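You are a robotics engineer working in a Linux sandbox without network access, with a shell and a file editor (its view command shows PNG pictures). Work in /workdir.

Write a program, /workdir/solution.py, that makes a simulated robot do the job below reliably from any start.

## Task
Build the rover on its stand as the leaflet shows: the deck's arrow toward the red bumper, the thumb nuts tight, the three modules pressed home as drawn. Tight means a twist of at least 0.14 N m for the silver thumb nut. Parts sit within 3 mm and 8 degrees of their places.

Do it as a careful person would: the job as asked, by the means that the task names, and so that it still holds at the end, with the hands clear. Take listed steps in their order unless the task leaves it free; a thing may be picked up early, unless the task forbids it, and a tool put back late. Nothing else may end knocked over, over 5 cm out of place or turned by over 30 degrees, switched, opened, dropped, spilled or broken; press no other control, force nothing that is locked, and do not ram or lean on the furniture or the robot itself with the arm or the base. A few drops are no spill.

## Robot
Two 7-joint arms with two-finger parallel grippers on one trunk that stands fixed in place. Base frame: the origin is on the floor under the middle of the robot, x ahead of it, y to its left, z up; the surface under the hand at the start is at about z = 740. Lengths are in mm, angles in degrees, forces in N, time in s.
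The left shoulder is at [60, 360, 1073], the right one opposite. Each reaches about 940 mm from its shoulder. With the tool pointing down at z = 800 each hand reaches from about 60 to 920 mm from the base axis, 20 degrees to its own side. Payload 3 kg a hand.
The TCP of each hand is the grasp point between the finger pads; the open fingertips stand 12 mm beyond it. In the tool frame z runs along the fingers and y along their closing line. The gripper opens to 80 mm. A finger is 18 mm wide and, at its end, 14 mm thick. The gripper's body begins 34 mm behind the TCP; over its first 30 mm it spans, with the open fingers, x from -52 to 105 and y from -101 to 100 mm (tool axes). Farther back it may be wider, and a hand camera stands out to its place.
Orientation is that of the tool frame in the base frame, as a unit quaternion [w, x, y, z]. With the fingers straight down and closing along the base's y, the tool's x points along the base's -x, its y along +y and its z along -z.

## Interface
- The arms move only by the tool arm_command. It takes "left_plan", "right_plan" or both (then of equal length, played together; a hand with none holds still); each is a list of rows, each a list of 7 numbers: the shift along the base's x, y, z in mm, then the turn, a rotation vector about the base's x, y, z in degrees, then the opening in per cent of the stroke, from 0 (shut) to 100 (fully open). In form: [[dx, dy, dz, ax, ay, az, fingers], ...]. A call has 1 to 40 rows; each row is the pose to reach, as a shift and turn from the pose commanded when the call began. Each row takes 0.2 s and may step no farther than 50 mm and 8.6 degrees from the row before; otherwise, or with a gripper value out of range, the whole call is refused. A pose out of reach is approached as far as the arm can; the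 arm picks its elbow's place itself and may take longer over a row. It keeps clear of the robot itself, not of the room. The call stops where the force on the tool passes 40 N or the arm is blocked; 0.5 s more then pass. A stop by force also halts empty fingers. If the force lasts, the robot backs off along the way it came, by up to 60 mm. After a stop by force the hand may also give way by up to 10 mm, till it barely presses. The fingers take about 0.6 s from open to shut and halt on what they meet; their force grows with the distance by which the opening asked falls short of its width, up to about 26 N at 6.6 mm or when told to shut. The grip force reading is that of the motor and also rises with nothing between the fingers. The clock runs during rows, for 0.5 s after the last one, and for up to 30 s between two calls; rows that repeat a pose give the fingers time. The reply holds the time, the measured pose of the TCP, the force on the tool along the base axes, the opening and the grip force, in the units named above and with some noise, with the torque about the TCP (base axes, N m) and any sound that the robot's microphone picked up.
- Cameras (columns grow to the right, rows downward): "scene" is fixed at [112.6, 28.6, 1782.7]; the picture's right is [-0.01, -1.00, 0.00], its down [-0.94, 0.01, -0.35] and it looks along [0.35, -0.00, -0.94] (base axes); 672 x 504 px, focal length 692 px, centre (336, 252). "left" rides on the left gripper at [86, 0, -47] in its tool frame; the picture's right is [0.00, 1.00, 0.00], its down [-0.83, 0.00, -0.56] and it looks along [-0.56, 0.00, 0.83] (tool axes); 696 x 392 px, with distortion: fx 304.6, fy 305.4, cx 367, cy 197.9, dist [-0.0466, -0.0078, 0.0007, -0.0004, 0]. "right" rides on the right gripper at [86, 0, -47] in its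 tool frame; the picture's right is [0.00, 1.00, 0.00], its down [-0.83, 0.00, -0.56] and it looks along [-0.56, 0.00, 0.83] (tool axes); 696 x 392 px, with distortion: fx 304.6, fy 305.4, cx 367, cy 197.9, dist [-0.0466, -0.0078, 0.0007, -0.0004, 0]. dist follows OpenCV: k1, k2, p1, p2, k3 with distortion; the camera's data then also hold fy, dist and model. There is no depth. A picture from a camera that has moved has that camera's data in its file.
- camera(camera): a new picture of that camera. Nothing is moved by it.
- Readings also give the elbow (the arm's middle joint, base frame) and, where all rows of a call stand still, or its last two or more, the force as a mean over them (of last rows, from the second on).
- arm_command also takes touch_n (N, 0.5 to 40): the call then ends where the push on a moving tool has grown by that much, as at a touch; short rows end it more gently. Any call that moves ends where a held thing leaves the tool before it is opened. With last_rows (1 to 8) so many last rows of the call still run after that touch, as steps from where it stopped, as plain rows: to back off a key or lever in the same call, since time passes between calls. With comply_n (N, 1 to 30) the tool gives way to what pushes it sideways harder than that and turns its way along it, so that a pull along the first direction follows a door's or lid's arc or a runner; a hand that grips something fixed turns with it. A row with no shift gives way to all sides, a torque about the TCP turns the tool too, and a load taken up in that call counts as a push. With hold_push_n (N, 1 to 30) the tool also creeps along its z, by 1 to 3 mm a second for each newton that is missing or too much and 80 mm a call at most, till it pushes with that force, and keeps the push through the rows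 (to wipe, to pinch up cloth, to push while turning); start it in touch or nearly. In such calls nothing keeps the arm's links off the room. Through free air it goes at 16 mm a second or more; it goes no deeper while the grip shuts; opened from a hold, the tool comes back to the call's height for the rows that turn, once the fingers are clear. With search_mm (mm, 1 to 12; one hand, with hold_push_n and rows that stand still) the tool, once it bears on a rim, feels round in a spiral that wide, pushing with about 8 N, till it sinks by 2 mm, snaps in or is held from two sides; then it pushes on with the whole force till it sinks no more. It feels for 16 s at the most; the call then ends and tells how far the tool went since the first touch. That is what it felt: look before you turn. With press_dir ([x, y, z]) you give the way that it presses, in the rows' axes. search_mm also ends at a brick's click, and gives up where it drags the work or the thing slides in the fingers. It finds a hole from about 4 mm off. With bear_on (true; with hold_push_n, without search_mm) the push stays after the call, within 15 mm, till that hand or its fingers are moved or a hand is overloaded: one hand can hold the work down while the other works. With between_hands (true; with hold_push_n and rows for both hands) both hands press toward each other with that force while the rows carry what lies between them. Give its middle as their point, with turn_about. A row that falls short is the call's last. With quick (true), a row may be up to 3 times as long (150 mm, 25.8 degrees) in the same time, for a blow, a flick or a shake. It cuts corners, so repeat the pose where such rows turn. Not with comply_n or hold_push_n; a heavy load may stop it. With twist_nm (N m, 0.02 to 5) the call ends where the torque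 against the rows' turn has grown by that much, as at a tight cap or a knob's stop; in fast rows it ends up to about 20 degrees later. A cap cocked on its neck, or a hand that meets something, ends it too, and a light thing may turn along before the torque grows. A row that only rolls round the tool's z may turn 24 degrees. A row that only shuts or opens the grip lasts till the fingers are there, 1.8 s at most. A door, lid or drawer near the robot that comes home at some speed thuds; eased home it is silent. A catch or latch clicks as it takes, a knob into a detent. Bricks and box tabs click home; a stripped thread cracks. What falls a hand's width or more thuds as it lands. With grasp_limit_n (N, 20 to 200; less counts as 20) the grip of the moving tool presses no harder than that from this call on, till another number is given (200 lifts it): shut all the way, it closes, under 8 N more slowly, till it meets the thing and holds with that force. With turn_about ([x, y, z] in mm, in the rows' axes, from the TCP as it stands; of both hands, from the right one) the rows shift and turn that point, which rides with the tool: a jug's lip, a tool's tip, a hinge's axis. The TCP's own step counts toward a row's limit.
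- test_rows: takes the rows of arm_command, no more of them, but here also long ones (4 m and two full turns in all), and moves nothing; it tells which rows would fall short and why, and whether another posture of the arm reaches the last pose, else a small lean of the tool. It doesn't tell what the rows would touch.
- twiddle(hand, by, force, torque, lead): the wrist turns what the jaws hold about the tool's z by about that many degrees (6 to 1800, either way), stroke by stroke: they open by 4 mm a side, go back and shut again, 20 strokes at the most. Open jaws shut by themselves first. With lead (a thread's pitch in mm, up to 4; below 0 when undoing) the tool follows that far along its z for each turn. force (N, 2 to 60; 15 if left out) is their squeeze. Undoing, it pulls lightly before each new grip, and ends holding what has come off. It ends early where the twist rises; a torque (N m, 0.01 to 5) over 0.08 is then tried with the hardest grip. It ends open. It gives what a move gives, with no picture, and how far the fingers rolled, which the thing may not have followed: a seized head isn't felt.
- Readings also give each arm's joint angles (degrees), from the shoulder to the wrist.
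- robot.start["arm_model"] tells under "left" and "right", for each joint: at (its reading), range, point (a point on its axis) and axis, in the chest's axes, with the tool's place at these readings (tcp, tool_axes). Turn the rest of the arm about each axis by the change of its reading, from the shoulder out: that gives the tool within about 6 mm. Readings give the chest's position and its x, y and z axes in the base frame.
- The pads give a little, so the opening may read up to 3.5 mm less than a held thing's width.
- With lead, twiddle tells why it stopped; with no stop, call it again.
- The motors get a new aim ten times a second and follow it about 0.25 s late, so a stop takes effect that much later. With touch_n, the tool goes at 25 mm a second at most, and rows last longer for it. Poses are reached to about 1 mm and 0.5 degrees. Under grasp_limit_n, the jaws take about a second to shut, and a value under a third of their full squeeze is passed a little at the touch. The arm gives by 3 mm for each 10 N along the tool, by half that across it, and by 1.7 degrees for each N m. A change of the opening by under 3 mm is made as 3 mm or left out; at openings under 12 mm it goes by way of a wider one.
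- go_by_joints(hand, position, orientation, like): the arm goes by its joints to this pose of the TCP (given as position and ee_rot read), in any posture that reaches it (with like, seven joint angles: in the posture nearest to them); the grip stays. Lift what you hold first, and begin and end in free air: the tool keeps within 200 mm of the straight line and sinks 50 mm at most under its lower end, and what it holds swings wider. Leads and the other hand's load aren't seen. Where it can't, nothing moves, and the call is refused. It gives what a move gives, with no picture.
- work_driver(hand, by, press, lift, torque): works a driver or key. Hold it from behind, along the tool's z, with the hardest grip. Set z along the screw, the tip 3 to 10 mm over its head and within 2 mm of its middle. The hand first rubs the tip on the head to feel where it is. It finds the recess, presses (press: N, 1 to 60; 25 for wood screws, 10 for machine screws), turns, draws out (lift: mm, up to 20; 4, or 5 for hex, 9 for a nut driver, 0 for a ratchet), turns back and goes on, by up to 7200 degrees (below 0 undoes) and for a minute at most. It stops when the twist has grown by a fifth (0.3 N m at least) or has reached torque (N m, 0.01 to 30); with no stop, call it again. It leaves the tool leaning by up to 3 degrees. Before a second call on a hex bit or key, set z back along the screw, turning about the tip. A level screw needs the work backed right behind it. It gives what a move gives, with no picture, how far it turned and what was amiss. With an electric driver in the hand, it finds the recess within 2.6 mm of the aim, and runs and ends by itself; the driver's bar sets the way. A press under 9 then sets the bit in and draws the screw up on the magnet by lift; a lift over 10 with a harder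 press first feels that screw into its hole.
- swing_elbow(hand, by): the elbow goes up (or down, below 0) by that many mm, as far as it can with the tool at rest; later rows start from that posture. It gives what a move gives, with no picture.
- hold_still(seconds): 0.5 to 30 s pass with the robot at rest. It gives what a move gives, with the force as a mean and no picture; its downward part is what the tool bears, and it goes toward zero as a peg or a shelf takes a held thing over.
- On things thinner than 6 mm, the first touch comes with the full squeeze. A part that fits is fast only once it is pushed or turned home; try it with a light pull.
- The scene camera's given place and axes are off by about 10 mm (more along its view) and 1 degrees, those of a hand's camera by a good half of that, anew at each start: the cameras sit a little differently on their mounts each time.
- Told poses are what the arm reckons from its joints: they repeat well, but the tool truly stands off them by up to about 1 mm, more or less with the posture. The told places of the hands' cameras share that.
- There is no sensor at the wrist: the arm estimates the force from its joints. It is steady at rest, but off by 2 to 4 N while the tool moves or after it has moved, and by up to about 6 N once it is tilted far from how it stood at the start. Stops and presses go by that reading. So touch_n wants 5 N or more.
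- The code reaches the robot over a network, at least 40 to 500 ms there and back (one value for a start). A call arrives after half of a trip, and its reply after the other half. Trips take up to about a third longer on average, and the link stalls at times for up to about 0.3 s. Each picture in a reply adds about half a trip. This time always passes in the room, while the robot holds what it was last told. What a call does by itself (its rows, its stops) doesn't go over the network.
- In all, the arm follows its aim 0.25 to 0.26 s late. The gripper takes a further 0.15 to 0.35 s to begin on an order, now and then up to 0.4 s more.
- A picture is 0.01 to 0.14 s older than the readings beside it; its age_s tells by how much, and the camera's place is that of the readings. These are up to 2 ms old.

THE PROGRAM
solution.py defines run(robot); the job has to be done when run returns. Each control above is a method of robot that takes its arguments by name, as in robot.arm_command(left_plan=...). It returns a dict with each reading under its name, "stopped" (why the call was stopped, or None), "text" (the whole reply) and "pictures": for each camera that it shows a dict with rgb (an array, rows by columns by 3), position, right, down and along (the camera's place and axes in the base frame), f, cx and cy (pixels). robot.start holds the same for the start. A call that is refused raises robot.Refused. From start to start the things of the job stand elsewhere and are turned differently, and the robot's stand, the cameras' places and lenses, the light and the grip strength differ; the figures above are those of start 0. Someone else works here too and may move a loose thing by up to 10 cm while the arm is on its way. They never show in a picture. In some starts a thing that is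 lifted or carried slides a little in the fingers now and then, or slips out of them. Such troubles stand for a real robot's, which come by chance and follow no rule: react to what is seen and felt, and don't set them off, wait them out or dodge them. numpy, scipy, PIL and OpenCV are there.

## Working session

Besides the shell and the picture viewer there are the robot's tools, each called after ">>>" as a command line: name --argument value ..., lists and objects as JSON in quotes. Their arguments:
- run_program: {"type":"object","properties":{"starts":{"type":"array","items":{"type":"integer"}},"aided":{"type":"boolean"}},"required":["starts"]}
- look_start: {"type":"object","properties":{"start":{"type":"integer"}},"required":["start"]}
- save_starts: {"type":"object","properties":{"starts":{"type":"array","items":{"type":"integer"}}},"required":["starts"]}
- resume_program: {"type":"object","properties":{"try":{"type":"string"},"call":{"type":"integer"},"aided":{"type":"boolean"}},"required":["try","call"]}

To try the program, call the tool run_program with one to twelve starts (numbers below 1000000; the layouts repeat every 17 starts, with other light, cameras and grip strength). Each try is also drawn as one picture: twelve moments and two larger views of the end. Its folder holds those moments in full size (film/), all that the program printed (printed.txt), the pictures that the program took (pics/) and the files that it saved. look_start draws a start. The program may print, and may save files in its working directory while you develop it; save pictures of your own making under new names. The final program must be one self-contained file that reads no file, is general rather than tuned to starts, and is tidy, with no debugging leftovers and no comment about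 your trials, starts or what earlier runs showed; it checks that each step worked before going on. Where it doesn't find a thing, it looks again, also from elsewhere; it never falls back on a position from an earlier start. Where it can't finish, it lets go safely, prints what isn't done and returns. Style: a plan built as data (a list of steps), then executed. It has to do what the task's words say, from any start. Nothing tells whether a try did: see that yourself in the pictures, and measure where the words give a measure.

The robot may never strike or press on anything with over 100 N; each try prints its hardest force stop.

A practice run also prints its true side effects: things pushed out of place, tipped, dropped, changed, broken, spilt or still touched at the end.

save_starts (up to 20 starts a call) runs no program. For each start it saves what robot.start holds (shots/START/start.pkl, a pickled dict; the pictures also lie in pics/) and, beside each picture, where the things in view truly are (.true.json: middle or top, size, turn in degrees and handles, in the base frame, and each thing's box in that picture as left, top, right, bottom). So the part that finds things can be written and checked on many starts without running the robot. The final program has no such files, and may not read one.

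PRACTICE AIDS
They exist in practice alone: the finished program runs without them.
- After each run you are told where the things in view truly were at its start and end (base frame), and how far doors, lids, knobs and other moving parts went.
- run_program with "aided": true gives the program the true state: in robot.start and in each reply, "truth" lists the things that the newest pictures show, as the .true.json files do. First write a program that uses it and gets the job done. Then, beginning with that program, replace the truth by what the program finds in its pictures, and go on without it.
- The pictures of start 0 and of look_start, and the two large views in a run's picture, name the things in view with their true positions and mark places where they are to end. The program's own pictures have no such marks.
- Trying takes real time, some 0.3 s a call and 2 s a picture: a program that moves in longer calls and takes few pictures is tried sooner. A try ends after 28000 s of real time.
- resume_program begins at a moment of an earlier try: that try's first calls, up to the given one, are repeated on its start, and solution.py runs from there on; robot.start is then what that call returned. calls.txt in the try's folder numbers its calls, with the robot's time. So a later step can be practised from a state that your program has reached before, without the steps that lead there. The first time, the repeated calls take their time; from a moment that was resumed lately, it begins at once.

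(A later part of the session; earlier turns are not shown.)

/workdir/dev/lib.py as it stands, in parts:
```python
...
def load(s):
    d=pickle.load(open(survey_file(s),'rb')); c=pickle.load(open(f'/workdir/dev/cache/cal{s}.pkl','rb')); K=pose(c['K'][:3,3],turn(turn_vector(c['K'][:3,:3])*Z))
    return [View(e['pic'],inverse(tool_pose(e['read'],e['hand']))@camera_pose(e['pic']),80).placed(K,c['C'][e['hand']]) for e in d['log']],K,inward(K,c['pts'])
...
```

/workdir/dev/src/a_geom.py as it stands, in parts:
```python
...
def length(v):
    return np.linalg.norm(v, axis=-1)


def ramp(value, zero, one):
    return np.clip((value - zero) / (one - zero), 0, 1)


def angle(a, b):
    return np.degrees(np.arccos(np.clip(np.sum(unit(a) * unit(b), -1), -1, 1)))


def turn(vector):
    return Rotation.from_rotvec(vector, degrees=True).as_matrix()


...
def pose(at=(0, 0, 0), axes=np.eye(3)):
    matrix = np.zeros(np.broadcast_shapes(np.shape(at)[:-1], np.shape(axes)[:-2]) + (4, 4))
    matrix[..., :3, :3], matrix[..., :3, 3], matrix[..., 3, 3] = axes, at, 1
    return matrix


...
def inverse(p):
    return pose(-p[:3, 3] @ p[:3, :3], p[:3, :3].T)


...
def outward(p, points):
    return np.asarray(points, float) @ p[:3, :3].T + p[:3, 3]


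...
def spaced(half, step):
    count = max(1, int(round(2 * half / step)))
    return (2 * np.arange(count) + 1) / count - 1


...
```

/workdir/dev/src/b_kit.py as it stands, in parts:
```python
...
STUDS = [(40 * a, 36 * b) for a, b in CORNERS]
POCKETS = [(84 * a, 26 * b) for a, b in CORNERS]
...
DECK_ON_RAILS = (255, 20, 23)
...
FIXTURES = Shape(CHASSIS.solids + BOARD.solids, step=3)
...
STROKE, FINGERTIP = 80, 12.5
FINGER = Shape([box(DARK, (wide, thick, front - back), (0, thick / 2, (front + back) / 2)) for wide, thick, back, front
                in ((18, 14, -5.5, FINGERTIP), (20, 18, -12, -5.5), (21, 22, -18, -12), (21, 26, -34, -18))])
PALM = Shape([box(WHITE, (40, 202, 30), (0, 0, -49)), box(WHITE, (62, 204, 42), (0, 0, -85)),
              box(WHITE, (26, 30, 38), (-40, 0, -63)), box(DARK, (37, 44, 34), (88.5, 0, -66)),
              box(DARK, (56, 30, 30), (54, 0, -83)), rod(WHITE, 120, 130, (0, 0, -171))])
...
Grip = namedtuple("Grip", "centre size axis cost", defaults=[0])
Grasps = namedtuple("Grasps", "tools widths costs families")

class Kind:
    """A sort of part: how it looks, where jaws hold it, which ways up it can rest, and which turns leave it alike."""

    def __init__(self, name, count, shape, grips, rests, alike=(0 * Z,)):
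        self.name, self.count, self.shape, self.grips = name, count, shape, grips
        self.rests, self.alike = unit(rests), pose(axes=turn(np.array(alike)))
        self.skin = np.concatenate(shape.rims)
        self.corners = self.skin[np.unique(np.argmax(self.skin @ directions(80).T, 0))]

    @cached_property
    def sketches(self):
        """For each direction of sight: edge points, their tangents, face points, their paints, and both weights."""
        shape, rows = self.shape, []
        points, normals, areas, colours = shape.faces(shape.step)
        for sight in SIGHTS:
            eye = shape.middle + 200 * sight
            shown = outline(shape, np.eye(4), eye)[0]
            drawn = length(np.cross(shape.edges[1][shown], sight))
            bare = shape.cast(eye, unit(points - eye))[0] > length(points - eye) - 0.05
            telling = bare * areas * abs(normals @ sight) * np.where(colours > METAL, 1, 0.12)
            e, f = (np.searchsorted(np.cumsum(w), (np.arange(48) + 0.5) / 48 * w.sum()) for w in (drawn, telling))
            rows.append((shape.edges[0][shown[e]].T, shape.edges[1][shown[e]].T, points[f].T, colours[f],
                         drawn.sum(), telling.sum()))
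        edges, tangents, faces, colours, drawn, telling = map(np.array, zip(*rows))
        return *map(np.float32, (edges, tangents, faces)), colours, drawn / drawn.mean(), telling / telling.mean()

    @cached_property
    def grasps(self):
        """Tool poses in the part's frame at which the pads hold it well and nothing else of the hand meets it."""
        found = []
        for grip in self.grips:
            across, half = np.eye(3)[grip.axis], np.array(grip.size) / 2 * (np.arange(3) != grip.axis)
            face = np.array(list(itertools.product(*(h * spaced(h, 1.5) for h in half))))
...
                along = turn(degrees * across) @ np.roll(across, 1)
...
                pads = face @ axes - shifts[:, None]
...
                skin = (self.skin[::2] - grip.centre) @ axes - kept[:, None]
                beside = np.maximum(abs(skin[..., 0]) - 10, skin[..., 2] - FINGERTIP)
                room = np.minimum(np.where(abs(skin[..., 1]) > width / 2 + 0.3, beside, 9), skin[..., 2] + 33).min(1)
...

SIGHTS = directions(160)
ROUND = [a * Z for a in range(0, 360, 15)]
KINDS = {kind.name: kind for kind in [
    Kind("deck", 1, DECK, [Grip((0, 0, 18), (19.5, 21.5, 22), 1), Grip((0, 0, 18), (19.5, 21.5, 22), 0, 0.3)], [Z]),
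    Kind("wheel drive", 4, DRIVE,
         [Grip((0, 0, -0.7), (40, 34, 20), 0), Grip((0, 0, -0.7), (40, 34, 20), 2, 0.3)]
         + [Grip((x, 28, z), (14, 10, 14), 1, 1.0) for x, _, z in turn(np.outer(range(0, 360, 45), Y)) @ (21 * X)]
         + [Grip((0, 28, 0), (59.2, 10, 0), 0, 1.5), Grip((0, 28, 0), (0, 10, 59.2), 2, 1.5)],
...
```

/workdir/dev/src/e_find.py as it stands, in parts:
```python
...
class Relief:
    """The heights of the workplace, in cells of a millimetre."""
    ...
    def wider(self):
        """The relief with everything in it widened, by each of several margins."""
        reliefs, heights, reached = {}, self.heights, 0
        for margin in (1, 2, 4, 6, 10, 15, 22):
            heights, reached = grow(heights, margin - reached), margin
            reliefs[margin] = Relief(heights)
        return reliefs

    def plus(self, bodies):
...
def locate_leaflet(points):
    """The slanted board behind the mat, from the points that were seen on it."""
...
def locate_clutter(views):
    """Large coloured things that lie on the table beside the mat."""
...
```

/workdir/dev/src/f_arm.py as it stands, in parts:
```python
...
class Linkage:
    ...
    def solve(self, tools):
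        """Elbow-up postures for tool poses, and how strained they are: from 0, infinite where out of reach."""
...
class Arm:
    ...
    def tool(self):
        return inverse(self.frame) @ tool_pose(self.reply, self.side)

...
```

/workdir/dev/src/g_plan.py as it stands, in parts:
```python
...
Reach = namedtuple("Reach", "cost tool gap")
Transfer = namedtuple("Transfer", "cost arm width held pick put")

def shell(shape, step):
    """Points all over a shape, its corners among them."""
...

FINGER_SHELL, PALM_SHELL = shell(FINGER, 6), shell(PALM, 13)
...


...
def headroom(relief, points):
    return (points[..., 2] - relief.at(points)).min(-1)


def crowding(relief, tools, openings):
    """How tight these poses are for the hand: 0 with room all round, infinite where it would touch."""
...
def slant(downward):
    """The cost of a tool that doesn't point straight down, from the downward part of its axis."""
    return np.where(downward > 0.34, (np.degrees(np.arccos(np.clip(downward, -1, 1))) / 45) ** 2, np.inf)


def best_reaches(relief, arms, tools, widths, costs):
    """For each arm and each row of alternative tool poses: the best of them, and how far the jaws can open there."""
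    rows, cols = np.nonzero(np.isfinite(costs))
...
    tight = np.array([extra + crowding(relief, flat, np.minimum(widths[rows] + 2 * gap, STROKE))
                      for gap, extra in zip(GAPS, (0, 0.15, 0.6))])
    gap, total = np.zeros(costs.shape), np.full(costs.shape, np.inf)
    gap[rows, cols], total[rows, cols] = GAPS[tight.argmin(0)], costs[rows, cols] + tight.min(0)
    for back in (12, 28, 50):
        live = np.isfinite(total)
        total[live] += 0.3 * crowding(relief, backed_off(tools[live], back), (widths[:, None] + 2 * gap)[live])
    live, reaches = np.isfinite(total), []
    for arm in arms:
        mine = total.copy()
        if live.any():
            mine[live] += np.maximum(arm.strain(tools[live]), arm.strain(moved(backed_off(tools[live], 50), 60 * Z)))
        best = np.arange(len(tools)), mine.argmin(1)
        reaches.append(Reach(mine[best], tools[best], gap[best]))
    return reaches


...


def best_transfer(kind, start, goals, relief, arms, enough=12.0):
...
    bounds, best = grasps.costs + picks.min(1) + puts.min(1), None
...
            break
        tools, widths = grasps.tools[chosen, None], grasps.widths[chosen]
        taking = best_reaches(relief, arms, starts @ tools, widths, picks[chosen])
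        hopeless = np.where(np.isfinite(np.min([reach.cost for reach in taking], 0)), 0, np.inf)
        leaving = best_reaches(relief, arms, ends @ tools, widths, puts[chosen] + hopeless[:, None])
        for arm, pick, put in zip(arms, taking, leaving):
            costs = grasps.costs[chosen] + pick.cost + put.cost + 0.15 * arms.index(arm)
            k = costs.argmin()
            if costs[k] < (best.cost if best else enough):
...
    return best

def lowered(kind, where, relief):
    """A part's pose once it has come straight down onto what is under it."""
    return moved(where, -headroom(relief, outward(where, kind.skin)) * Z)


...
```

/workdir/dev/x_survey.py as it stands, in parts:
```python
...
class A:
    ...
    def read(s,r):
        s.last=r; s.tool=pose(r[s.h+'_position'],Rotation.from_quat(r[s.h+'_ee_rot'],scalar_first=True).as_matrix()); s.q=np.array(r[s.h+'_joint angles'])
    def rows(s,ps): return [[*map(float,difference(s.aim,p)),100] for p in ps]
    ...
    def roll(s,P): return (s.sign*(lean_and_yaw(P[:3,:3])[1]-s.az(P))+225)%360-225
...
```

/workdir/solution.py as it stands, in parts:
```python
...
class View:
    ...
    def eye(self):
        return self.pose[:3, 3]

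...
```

```bash
cd /workdir/dev && python - <<'E'
import re
p='src/b_kit.py'; s=open(p).read()
old=s[s.index("    @cached_property\n    def grasps"):s.index("SIGHTS = directions")]
new='''    @cached_property
    def grasps(self):
        """Tool poses in the part's frame at which the pads hold it well and nothing else of the hand meets it."""
        found = []
        for grip in self.grips:
            across, half = np.eye(3)[grip.axis], np.array(grip.size) / 2 * (np.arange(3) != grip.axis)
            face = np.array(list(itertools.product(*(h * spaced(h, 1.5) for h in half))))
            width, step = grip.size[grip.axis], np.clip(half.max() / 5, 1.5, 4)
            shifts = np.array([(a * step, 0, b) for a in range(-5, 6) for b in np.arange(-half.max() - 12, 4, 0.7 * step)])
            for degrees in np.arange(0, 360, 7.5):
                along = turn(degrees * across) @ np.roll(across, 1)
                axes = np.c_[np.cross(across, along), across, along]
                pads = face @ axes - shifts[:, None]
                depth = np.minimum(9 - abs(pads[..., 0]), np.minimum(FINGERTIP - 0.5 - pads[..., 2], pads[..., 2] + 7))
                hold = np.minimum(ramp(depth, 0, 2.5).sum(1) / np.sum(length(face) < 7.5), 1)
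                kept, hold = shifts[hold > 0.33], hold[hold > 0.33]
                skin = (self.skin[::2] - grip.centre) @ axes - kept[:, None]
                beside = np.maximum(abs(skin[..., 0]) - 10, skin[..., 2] - FINGERTIP)
                room = np.minimum(np.where(abs(skin[..., 1]) > width / 2 + 0.3, beside, 9), skin[..., 2] + 33).min(1)
                lever = (self.shape.middle - grip.centre) @ axes - kept - 4 * Z
                costs = grip.cost + 3 * (1 - hold) ** 2 + 0.03 * abs(lever[:, 0]) + 0.01 * abs(lever[:, 2]) + ramp(room, 5, 1)
                tools, costs = pose(grip.centre + kept @ axes.T, axes)[room > 2], costs[room > 2]
                for flip in (0, 180):
                    found.append((tools @ pose(axes=turn(flip * Z)), width + 0 * costs, costs, len(found) + 0 * costs))
        return Grasps(*(np.concatenate(column) for column in zip(*found)))


'''
s=s.replace(old,new).replace('"tools widths costs")','"tools widths costs families")')
open(p,'w').write(s)
p='src/g_plan.py'; s=open(p).read()
old=s[s.index("def best_transfer"):s.index("def lowered")]
new='''def rough_costs(grasps, poses, relief):
    """For each grasp and each pose of the part: the cost of the tool's slant, infinite where the hand plainly collides."""
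    costs = slant(-grasps.tools[:, :3, 2] @ poses[:, 2, :3].T)
    spread = np.minimum(grasps.widths / 2 + GAPS[-1], STROKE / 2)[:, None, None] * FEELER_SIDES[:, None] * Y
    feelers = (FEELERS + spread) @ grasps.tools[:, :3, :3].swapaxes(1, 2) + grasps.tools[:, None, :3, 3]
    for column, where in zip(costs.T, poses):
        live = np.flatnonzero(np.isfinite(column))
        column[live[headroom(relief.wider[1], outward(where, feelers[live])) < 1.2]] = np.inf
    return costs


def best_transfer(kind, start, goals, relief, arms, enough=12.0):
    """The best way for one hand to take a part from a pose to one of the goals, each a cost with a pose."""
    starts = start @ kind.alike
    ends = np.concatenate([goal @ kind.alike[:len(ROUND)] for _, goal in goals])
    picks = rough_costs(kind.grasps, starts, relief)
    picks += 3 * (kind.grasps.tools[:, :3, 1] @ starts[:, 2, :3].T) ** 2 * (len(kind.alike) > 2)
    live = np.isfinite(picks.min(1))
    grasps, picks = Grasps(*(column[live] for column in kind.grasps)), picks[live]
    puts = 1.3 * rough_costs(grasps, ends, relief) + np.repeat([cost for cost, _ in goals], len(ends) // len(goals))
    bounds, best = grasps.costs + picks.min(1) + puts.min(1), None
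    order = np.lexsort((bounds, grasps.families))
    ranks = np.arange(len(order)) - np.searchsorted(grasps.families[order], grasps.families[order])
    order = order[np.isin(ranks, (0, 1, 3, 7, 15, 31))]
    order, batch = order[np.argsort(bounds[order])], max(12, 400 // len(ends))
    for number in range(8):
        chosen, order = order[:batch * 2 ** number:2 ** number], order[batch * 2 ** number:]
        chosen = chosen[bounds[chosen] < (best.cost - 0.15 if best else enough)]
        if not len(chosen):
            break
        tools, widths = grasps.tools[chosen, None], grasps.widths[chosen]
        taking = best_reaches(relief, arms, starts @ tools, widths, picks[chosen])
        hopeless = np.where(np.isfinite(np.min([reach.cost for reach in taking], 0)), 0, np.inf)
        leaving = best_reaches(relief, arms, ends @ tools, widths, puts[chosen] + hopeless[:, None])
        for arm, pick, put in zip(arms, taking, leaving):
            costs = grasps.costs[chosen] + pick.cost + put.cost + 0.15 * arms.index(arm)
            k = costs.argmin()
            if costs[k] < (best.cost if best else enough):
                best = Transfer(costs[k], arm, widths[k], inverse(tools[k, 0]),
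                                *(Reach(*(column[k] for column in reach)) for reach in (pick, put)))
    return best


'''
s=s.replace(old,new).replace('"cost arm width pick put"','"cost arm width held pick put"')
s=s.replace('''FINGER_SHELL, PALM_SHELL = shell(FINGER, 6), shell(PALM, 13)
''','''FINGER_SHELL, PALM_SHELL = shell(FINGER, 6), shell(PALM, 13)
FEELERS = np.array([(x, side * y, FINGERTIP) for side in (-1, 1) for x in (-9, 9) for y in (0, 14)]
                   + [(x, y, -34) for x in (-20, 20) for y in (-95, -50, 0, 50, 95)])
FEELER_SIDES = np.repeat([-1, 1, 0], [4, 4, 10])
GAPS = np.array([7, 4.5, 2.5])
''').replace("flat, gaps = tools[rows, cols], np.array([7, 4.5, 2.5])","flat = tools[rows, cols]").replace("zip(gaps, (0","zip(GAPS, (0").replace("= gaps[tight","= GAPS[tight")
open(p,'w').write(s)
E
cat > t_plan.py <<'E'
from lib import *
class Rb: pass
GOALS={'wheel drive':[[pose((x,y,52.7),turn((y<0)*180*Z))] for x,y in POCKETS],'battery':[[pose((0,0,51.5))]],'spacer':[[pose((x,y,54+h)) for h in (1,7,14,22)] for x,y in STUDS],'deck':[[pose((0,0,69))]],
'thumb nut':[[pose((x,y,79))] for x,y in STUDS],'controller':[[pose((78,0,79.3))]],'motor driver':[[pose((-78,0,79.6))]],'range sensor':[[pose((0,0,119))]]}
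def scene(s):
    f=f'cache/scene{s}.pkl'
    if not os.path.exists(f):
        vs,K,pts=load(s); pickle.dump((K,np.float16(BARE_BENCH.plus([(FIXTURES,np.eye(4))]+locate_leaflet(pts)+locate_clutter(vs)).heights)),open(f,'wb'))
    K,H=pickle.load(open(f,'rb')); rb=Rb(); rb.start=pickle.load(open(f'../shots/{s}/start.pkl','rb')); arms=[Arm(rb,h) for h in ('left','right')]
    for a in arms: a.frame=K
    return arms,Relief(np.float32(H)),[[n,p,0] for n,p in pickle.load(open(f'cache/found{s}.pkl','rb'))]+[['deck',pose(DECK_ON_RAILS),0]]
if __name__=='__main__':
  t0=time.time(); print({n:len(k.grasps.costs) for n,k in KINDS.items()},time.time()-t0)
  for s in eval(sys.argv[1]):
    arms,R0,th=scene(s); out=[]; t0=time.time()
    for n,gs in GOALS.items():
        for g in gs:
            c=sorted([t for t in th if t[0]==n and not t[2]],key=lambda t:length(t[1][:2,3]))
            if not c: continue
            for t in c:
                R=R0.plus([(KINDS[u[0]].shape,u[1]) for u in th if u is not t]); tr=best_transfer(KINDS[n],t[1],[(.25*k,p) for k,p in enumerate(g)],R,arms)
                if tr: break
            if not tr or tr.cost>3 or len(sys.argv)>2: out.append(f"{n[:3]}({t[1][0,3]:.0f},{t[1][1,3]:.0f},t{angle(t[1][:3,2],Z):.0f}) "+(f"{tr.arm.side[0]}{tr.cost:.1f} w{tr.width:.0f} {angle(tr.pick.tool[:3,2],-Z):.0f}/{angle(tr.put.tool[:3,2],-Z):.0f}" if tr else 'NONE'))
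            t[1]=g[0]; t[2]=1
    print(s,f'{time.time()-t0:.0f}s','; '.join(out),flush=True)
E
python t_plan.py "range(0,17,2)" > /tmp/a.txt 2>&1 & python t_plan.py "range(1,17,2)" > /tmp/b.txt 2>&1; wait; cat /tmp/a.txt /tmp/b.txt
```

```text
{'deck': 4306, 'wheel drive': 35212, 'battery': 26216, 'motor driver': 10136, 'controller': 21280, 'range sensor': 26000, 'thumb nut': 30660, 'spacer': 25248} 1.6806015968322754
0 7s thu(-177,-206,t89) NONE; thu(38,-58,t3) NONE; con(111,-75,t4) r5.1 w21 16/15; ran(272,114,t92) NONE
2 6s thu(-106,-207,t90) r4.5 w21 37/52; mot(401,-47,t0) r4.5 w40 0/0; ran(422,-131,t93) NONE
4 9s whe(-257,-176,t26) l7.0 w10 56/52; bat(-46,-99,t1) NONE; spa(110,98,t92) NONE; thu(101,-206,t90) NONE; ran(430,-54,t92) NONE
6 7s thu(-3,93,t20) l3.5 w21 28/7; con(60,97,t47) r4.4 w53 24/23; ran(405,-115,t97) NONE
8 8s whe(-236,-149,t26) r3.3 w59 11/15; whe(-171,-29,t89) NONE; ran(407,-13,t96) NONE
10 7s whe(-181,126,t89) NONE; thu(2,-207,t88) r4.4 w21 35/52
12 7s spa(304,97,t90) NONE; spa(63,119,t1) NONE; spa(31,99,t91) NONE; thu(-195,-205,t91) r5.4 w21 32/60; con(156,-72,t1) r3.6 w53 14/15; ran(349,-120,t89) NONE
14 8s whe(-317,-44,t26) l3.2 w59 11/15; thu(8,81,t1) NONE; thu(24,-59,t2) NONE; ran(207,104,t101) NONE
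16 7s thu(351,-201,t53) r5.0 w21 12/60; thu(15,-63,t2) NONE; con(217,91,t2) r3.3 w53 2/0; ran(302,-67,t102) NONE
{'deck': 4306, 'wheel drive': 35212, 'battery': 26216, 'motor driver': 10136, 'controller': 21280, 'range sensor': 26000, 'thumb nut': 30660, 'spacer': 25248} 1.5049304962158203
1 8s whe(-367,-162,t26) l3.7 w10 34/23; ran(408,-132,t100) NONE
3 8s whe(-168,-35,t89) NONE; spa(53,97,t88) NONE; thu(342,-208,t90) NONE; thu(27,-65,t2) NONE; mot(117,82,t1) NONE; ran(301,104,t117) NONE
5 7s thu(-219,-207,t89) NONE; con(121,121,t5) NONE; ran(415,-105,t93) NONE
7 7s whe(-165,105,t37) l3.3 w59 22/15; spa(90,70,t0) NONE; thu(25,57,t1) NONE; con(281,-61,t45) r3.8 w53 30/15; ran(430,-88,t93) NONE
9 7s spa(78,-69,t0) l4.3 w12 22/23; thu(344,-202,t53) r5.5 w21 11/60; thu(16,62,t1) NONE; ran(368,-96,t91) NONE
11 7s ran(219,-58,t90) l5.5 w46 23/68
13 10s thu(-7,-64,t1) NONE; ran(237,-68,t89) NONE
15 7s thu(4,91,t49) NONE; con(260,-99,t6) r3.3 w21 3/8; ran(404,-89,t102) NONE
```

```bash
cd /workdir/dev && cat > t_why.py <<'E'
from t_plan import *
def why(s,name,xy):
    arms,R0,th=scene(s); kind=KINDS[name]
    t=min([t for t in th if t[0]==name],key=lambda t:length(t[1][:2,3]-xy))
    for n,gs in GOALS.items():
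        if n==name: break
        for g,u in zip(gs,[u for u in th if u[0]==n]): u[1]=g[0]
    R=R0.plus([(KINDS[u[0]].shape,u[1]) for u in th if u is not t]); G=kind.grasps
    starts=t[1]@kind.alike; ends=np.concatenate([g@kind.alike[:24] for g in GOALS[name][-1][-1:]])
    pk=rough_costs(G,starts,R); pt=rough_costs(G,ends,R); print(s,name,t[1][:3,3],t[1][:3,2],t[1][:3,1])
    b=G.costs+pk.min(1)+pt.min(1); rows=[]
    for f in np.unique(G.families[np.isfinite(b)]):
        k=np.flatnonzero((G.families==f)&np.isfinite(b)); k=k[np.argsort(b[k])][:1]
        A=best_reaches(R,arms,starts@G.tools[k,None],G.widths[k],pk[k]); B=best_reaches(R,arms,ends@G.tools[k,None],G.widths[k],pt[k])
        T=starts[pk[k[0]].argmin()]@G.tools[k]; U=ends[pt[k[0]].argmin()]@G.tools[k]
        rows.append((b[k[0]],f"w{G.widths[k[0]]:.0f} g{G.costs[k[0]]:.1f} {angle(T[0,:3,2],-Z):.0f}/{angle(U[0,:3,2],-Z):.0f} crowd {crowding(R,T,G.widths[k]+5)[0]:.1f}/{crowding(R,U,G.widths[k]+5)[0]:.1f} pick {A[0].cost[0]:.1f},{A[1].cost[0]:.1f} put {B[0].cost[0]:.1f},{B[1].cost[0]:.1f}"+(f" q {arms[1].linkage.solve(arms[1].frame@T)[0][0].astype(int)} {arms[1].linkage.solve(arms[1].frame@U)[0][0].astype(int)}" if len(sys.argv)>2 else '')))
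    print(len(rows)); [print('  ',r) for _,r in sorted(rows)[:5]]
for c in eval(sys.argv[1]): why(*c)
E
python t_why.py "[(4,'range sensor',(0,0)),(13,'range sensor',(0,0)),(12,'spacer',(304,97)),(8,'wheel drive',(-171,-29)),(5,'thumb nut',(-219,-207))]" q; python t_why.py "[(4,'battery',(0,0)),(5,'controller',(0,0)),(12,'spacer',(63,119)),(2,'motor driver',(0,0))]"
```

```text
4 range sensor [429.96 -54.49   7.54] [-0.73  0.69 -0.03] [0.69 0.73 0.03]
14
   w46 g0.7 40/52 crowd inf/0.0 pick inf,inf put 1.5,inf q [  10   29    0  132  -28   55 -192] [ 34  27   3 119  96  37  42]
   w46 g0.7 40/52 crowd inf/0.5 pick inf,inf put inf,inf q [ 11  29   0 132 -28  55 -12] [  34   27    3  119   96   37 -137]
   w46 g0.5 62/30 crowd inf/0.0 pick inf,inf put 0.5,0.7 q [  16   41    0  115  -28   81 -190] [ 40  26   2 119  59  23  80]
   w46 g0.5 62/30 crowd inf/0.0 pick inf,inf put inf,0.7 q [ 16  41   0 115 -28  81 -10] [ 40  26   2 119  58  23 -99]
   w46 g0.6 32/60 crowd inf/0.0 pick inf,inf put 1.9,inf q [   8   26    0  136  -28   46 -193] [ 32  28   3 120 103  45  34]
13 range sensor [236.94 -68.26  14.59] [-0.84 -0.54  0.01] [-0.54  0.84  0.02]
14
   w46 g0.8 59/30 crowd inf/0.0 pick inf,inf put 1.1,0.7 q [  23   25   -2  150  -99   57 -183] [ 22  13   1 138  62  30  58]
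   w46 g0.8 59/30 crowd inf/0.0 pick inf,inf put inf,0.7 q [ 23  25  -2 150 -99  57  -3] [  22   13    1  138   62   30 -121]
   w46 g1.0 44/45 crowd 0.9/0.0 pick inf,inf put inf,1.9 q [  14   20   -2  151 -103   40  -10] [  16   14    2  137   78   42 -139]
   w46 g1.0 44/45 crowd inf/0.0 pick inf,inf put inf,1.9 q [  14   20   -2  151 -103   40 -189] [ 16  14   2 137  78  42  40]
   w46 g0.6 67/23 crowd inf/0.0 pick inf,inf put 0.8,0.3 q [  26   29   -2  148  -98   65 -180] [ 24  13   1 138  50  25  70]
12 spacer [303.52  96.66   4.81] [0.02 1.   0.  ] [ 0.98 -0.02  0.17]
0
8 wheel drive [-170.82  -29.46   31.49] [ 0.42 -0.91  0.02] [-0.88 -0.4   0.25]
20
   w10 g2.1 60/30 crowd inf/0.0 pick inf,inf put 1.1,0.4 q [  64   39   -7  113 -144   34 -176] [ 41  22   0 127 -27  53 -28]
   w10 g2.1 60/30 crowd inf/inf pick inf,inf put inf,inf q [  64   40   -7  113 -144   34    3] [  41   22    0  127  -27   53 -208]
   w10 g2.3 53/38 crowd inf/0.0 pick inf,inf put inf,0.7 q [103  67 -49 121  -4 -35  80] [ 43  26   0 123 -30  61 -25]
   w10 g2.3 53/38 crowd inf/inf pick inf,inf put inf,inf q [104  68 -51 121  -5 -35 -97] [  43   26    0  123  -30   61 -205]
   w10 g2.0 67/23 crowd inf/0.0 pick inf,inf put 0.8,0.2 q [  64   41   -5  115 -142   45 -176] [ 38  20   0 131 -24  45 -32]
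5 thumb nut [-218.69 -207.05    9.71] [ 0.06 -1.    0.02] [ 0.96  0.05 -0.27]
28
   w21 g0.2 44/45 crowd inf/0.0 pick inf,inf put 1.5,1.0 q [  66   40   -4  113  -90   33 -216] [ 13  33   1 111  49  61  39]
   w21 g0.2 44/45 crowd inf/inf pick inf,inf put inf,1.2 q [ 66  40  -4 113 -90  33 -36] [  13   33    1  111   49   61 -140]
   w21 g0.2 44/45 crowd inf/2.2 pick inf,inf put 1.5,1.0 q [  66   40   -4  113  -90   33 -216] [ 38  31  -1 115 -55  56 -40]
   w21 g0.2 44/45 crowd inf/2.2 pick inf,inf put inf,1.2 q [ 66  40  -4 113 -90  33 -36] [  38   31   -1  115  -55   56 -220]
   w21 g0.2 37/52 crowd 1.9/0.4 pick inf,inf put 2.0,1.8 q [ 63  39  -4 113 -81  26 133] [ 10  36   1 108  53  68  36]
4 battery [-46.3  -98.88  17.35] [-0.01 -0.01  1.  ] [ 0.7  -0.72  0.  ]
72
   w36 g0.2 1/0 crowd inf/0.4 pick inf,inf put 0.0,0.1
   w36 g0.2 1/0 crowd inf/0.4 pick inf,inf put 0.0,0.1
   w36 g0.5 7/8 crowd inf/0.4 pick inf,inf put 0.0,0.1
   w36 g0.5 7/8 crowd inf/0.4 pick inf,inf put 0.0,0.1
   w36 g0.5 7/7 crowd inf/0.4 pick inf,inf put 0.0,0.1
5 controller [120.68 121.33  10.06] [ 0.06 -0.06  1.  ] [0.63 0.78 0.01]
24
   w21 g0.1 5/0 crowd inf/0.0 pick inf,inf put 0.3,0.0
   w21 g0.1 5/0 crowd inf/0.0 pick inf,inf put 0.3,0.0
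   w21 g0.1 9/7 crowd inf/0.0 pick inf,inf put 0.3,0.0
   w21 g0.1 9/7 crowd inf/0.0 pick inf,inf put 0.3,0.0
   w21 g0.1 9/8 crowd inf/0.0 pick inf,inf put 0.3,0.0
12 spacer [ 62.61 118.85  11.08] [ 0.02 -0.01  1.  ] [-0.38  0.92  0.02]
38
   w12 g0.0 1/0 crowd inf/0.0 pick inf,inf put 0.1,0.0
   w12 g0.0 1/0 crowd inf/0.0 pick inf,inf put 0.1,0.0
   w12 g0.0 7/7 crowd inf/0.0 pick inf,inf put 0.2,0.0
   w12 g0.0 7/7 crowd inf/0.0 pick inf,inf put 0.2,0.0
   w12 g0.0 7/8 crowd inf/0.0 pick inf,inf put 0.2,0.0
2 motor driver [400.91 -47.32   9.71] [-0.01  0.    1.  ] [ 0.44 -0.9   0.01]
38
   w40 g0.5 22/23 crowd inf/0.0 pick inf,inf put 0.5,0.7
   w40 g0.5 22/23 crowd inf/0.0 pick inf,inf put 0.5,inf
   w40 g0.9 23/23 crowd inf/0.1 pick inf,inf put 0.3,1.2
   w40 g0.9 23/23 crowd inf/inf pick inf,inf put inf,inf
   w40 g1.4 0/0 crowd 2.1/0.1 pick inf,3.1 put 0.1,inf
```

```bash
cd /workdir/dev && python - <<'E'
import pickle,numpy as np
d=pickle.load(open('../shots/0/start.pkl','rb'))
for k,v in d['arm_model']['right'].items(): print(k,np.round(v,2).tolist())
print([k for k in d])
E
cat ../runs/006_start0/calls.txt | tail -5; ls ../runs/006_start0 | head -50 | tr '\n' ' '
```

```text
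at [4.84, -28.63, 4.83, 140.07, 2.42, 68.49, 8.07]
range [[-164.0, 164.0], [-99.0, 99.0], [-164.0, 164.0], [6.0, 174.0], [-164.0, 164.0], [-33.0, 179.0], [-209.0, 119.0]]
point [[60.0, -360.0, 0.0], [60.0, -360.0, 0.0], [-90.9, -372.8, 277.4], [-19.6, -359.8, 316.8], [363.5, -301.2, 252.6], [363.5, -301.2, 252.6], [450.6, -288.8, 145.6]]
axis [[0.0, 0.0, 1.0], [-0.08, 1.0, 0.0], [-0.48, -0.04, 0.88], [-0.16, 0.99, -0.04], [0.92, 0.13, -0.37], [-0.14, 0.99, -0.0], [0.0, -0.0, -1.0]]
145 429.4 s camera
146 431.3 s arm_command
147 432.9 s arm_command
148 433.3 s camera
149 434.8 s arm_command
bat_done.pkl bat_hov.pkl bat_in.pkl bat_pre.pkl calls.txt deck_done.pkl deck_hov.pkl deck_in.pkl deck_pre.pkl film film.png nut_done.pkl nut_hov.pkl nut_in.pkl nut_pre.pkl pics printed.txt solution.py sp0_done.pkl sp0_hov.pkl sp0_in.pkl sp0_pre.pkl sp1_done.pkl sp1_hov.pkl sp1_in.pkl sp1_pre.pkl sp2_done.pkl sp2_hov.pkl sp2_in.pkl sp2_pre.pkl sp3_done.pkl sp3_hov.pkl sp3_in.pkl sp3_pre.pkl tw0.pkl tw1.pkl tw2.pkl wheel_done.pkl wheel_hov.pkl wheel_in.pkl wheel_pre.pkl Traceback (most recent call last):
  File "<stdin>", line 3, in <module>
    return _wrapfunc(a, 'round', decimals=decimals, out=out)
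    return _wrapit(obj, method, *args, **kwds)
    result = getattr(arr, method)(*args, **kwds)
numpy._core._exceptions._UFuncOutputCastingError: Cannot cast ufunc 'multiply' output from dtype('float64') to dtype('bool') with casting rule 'same_kind'
```

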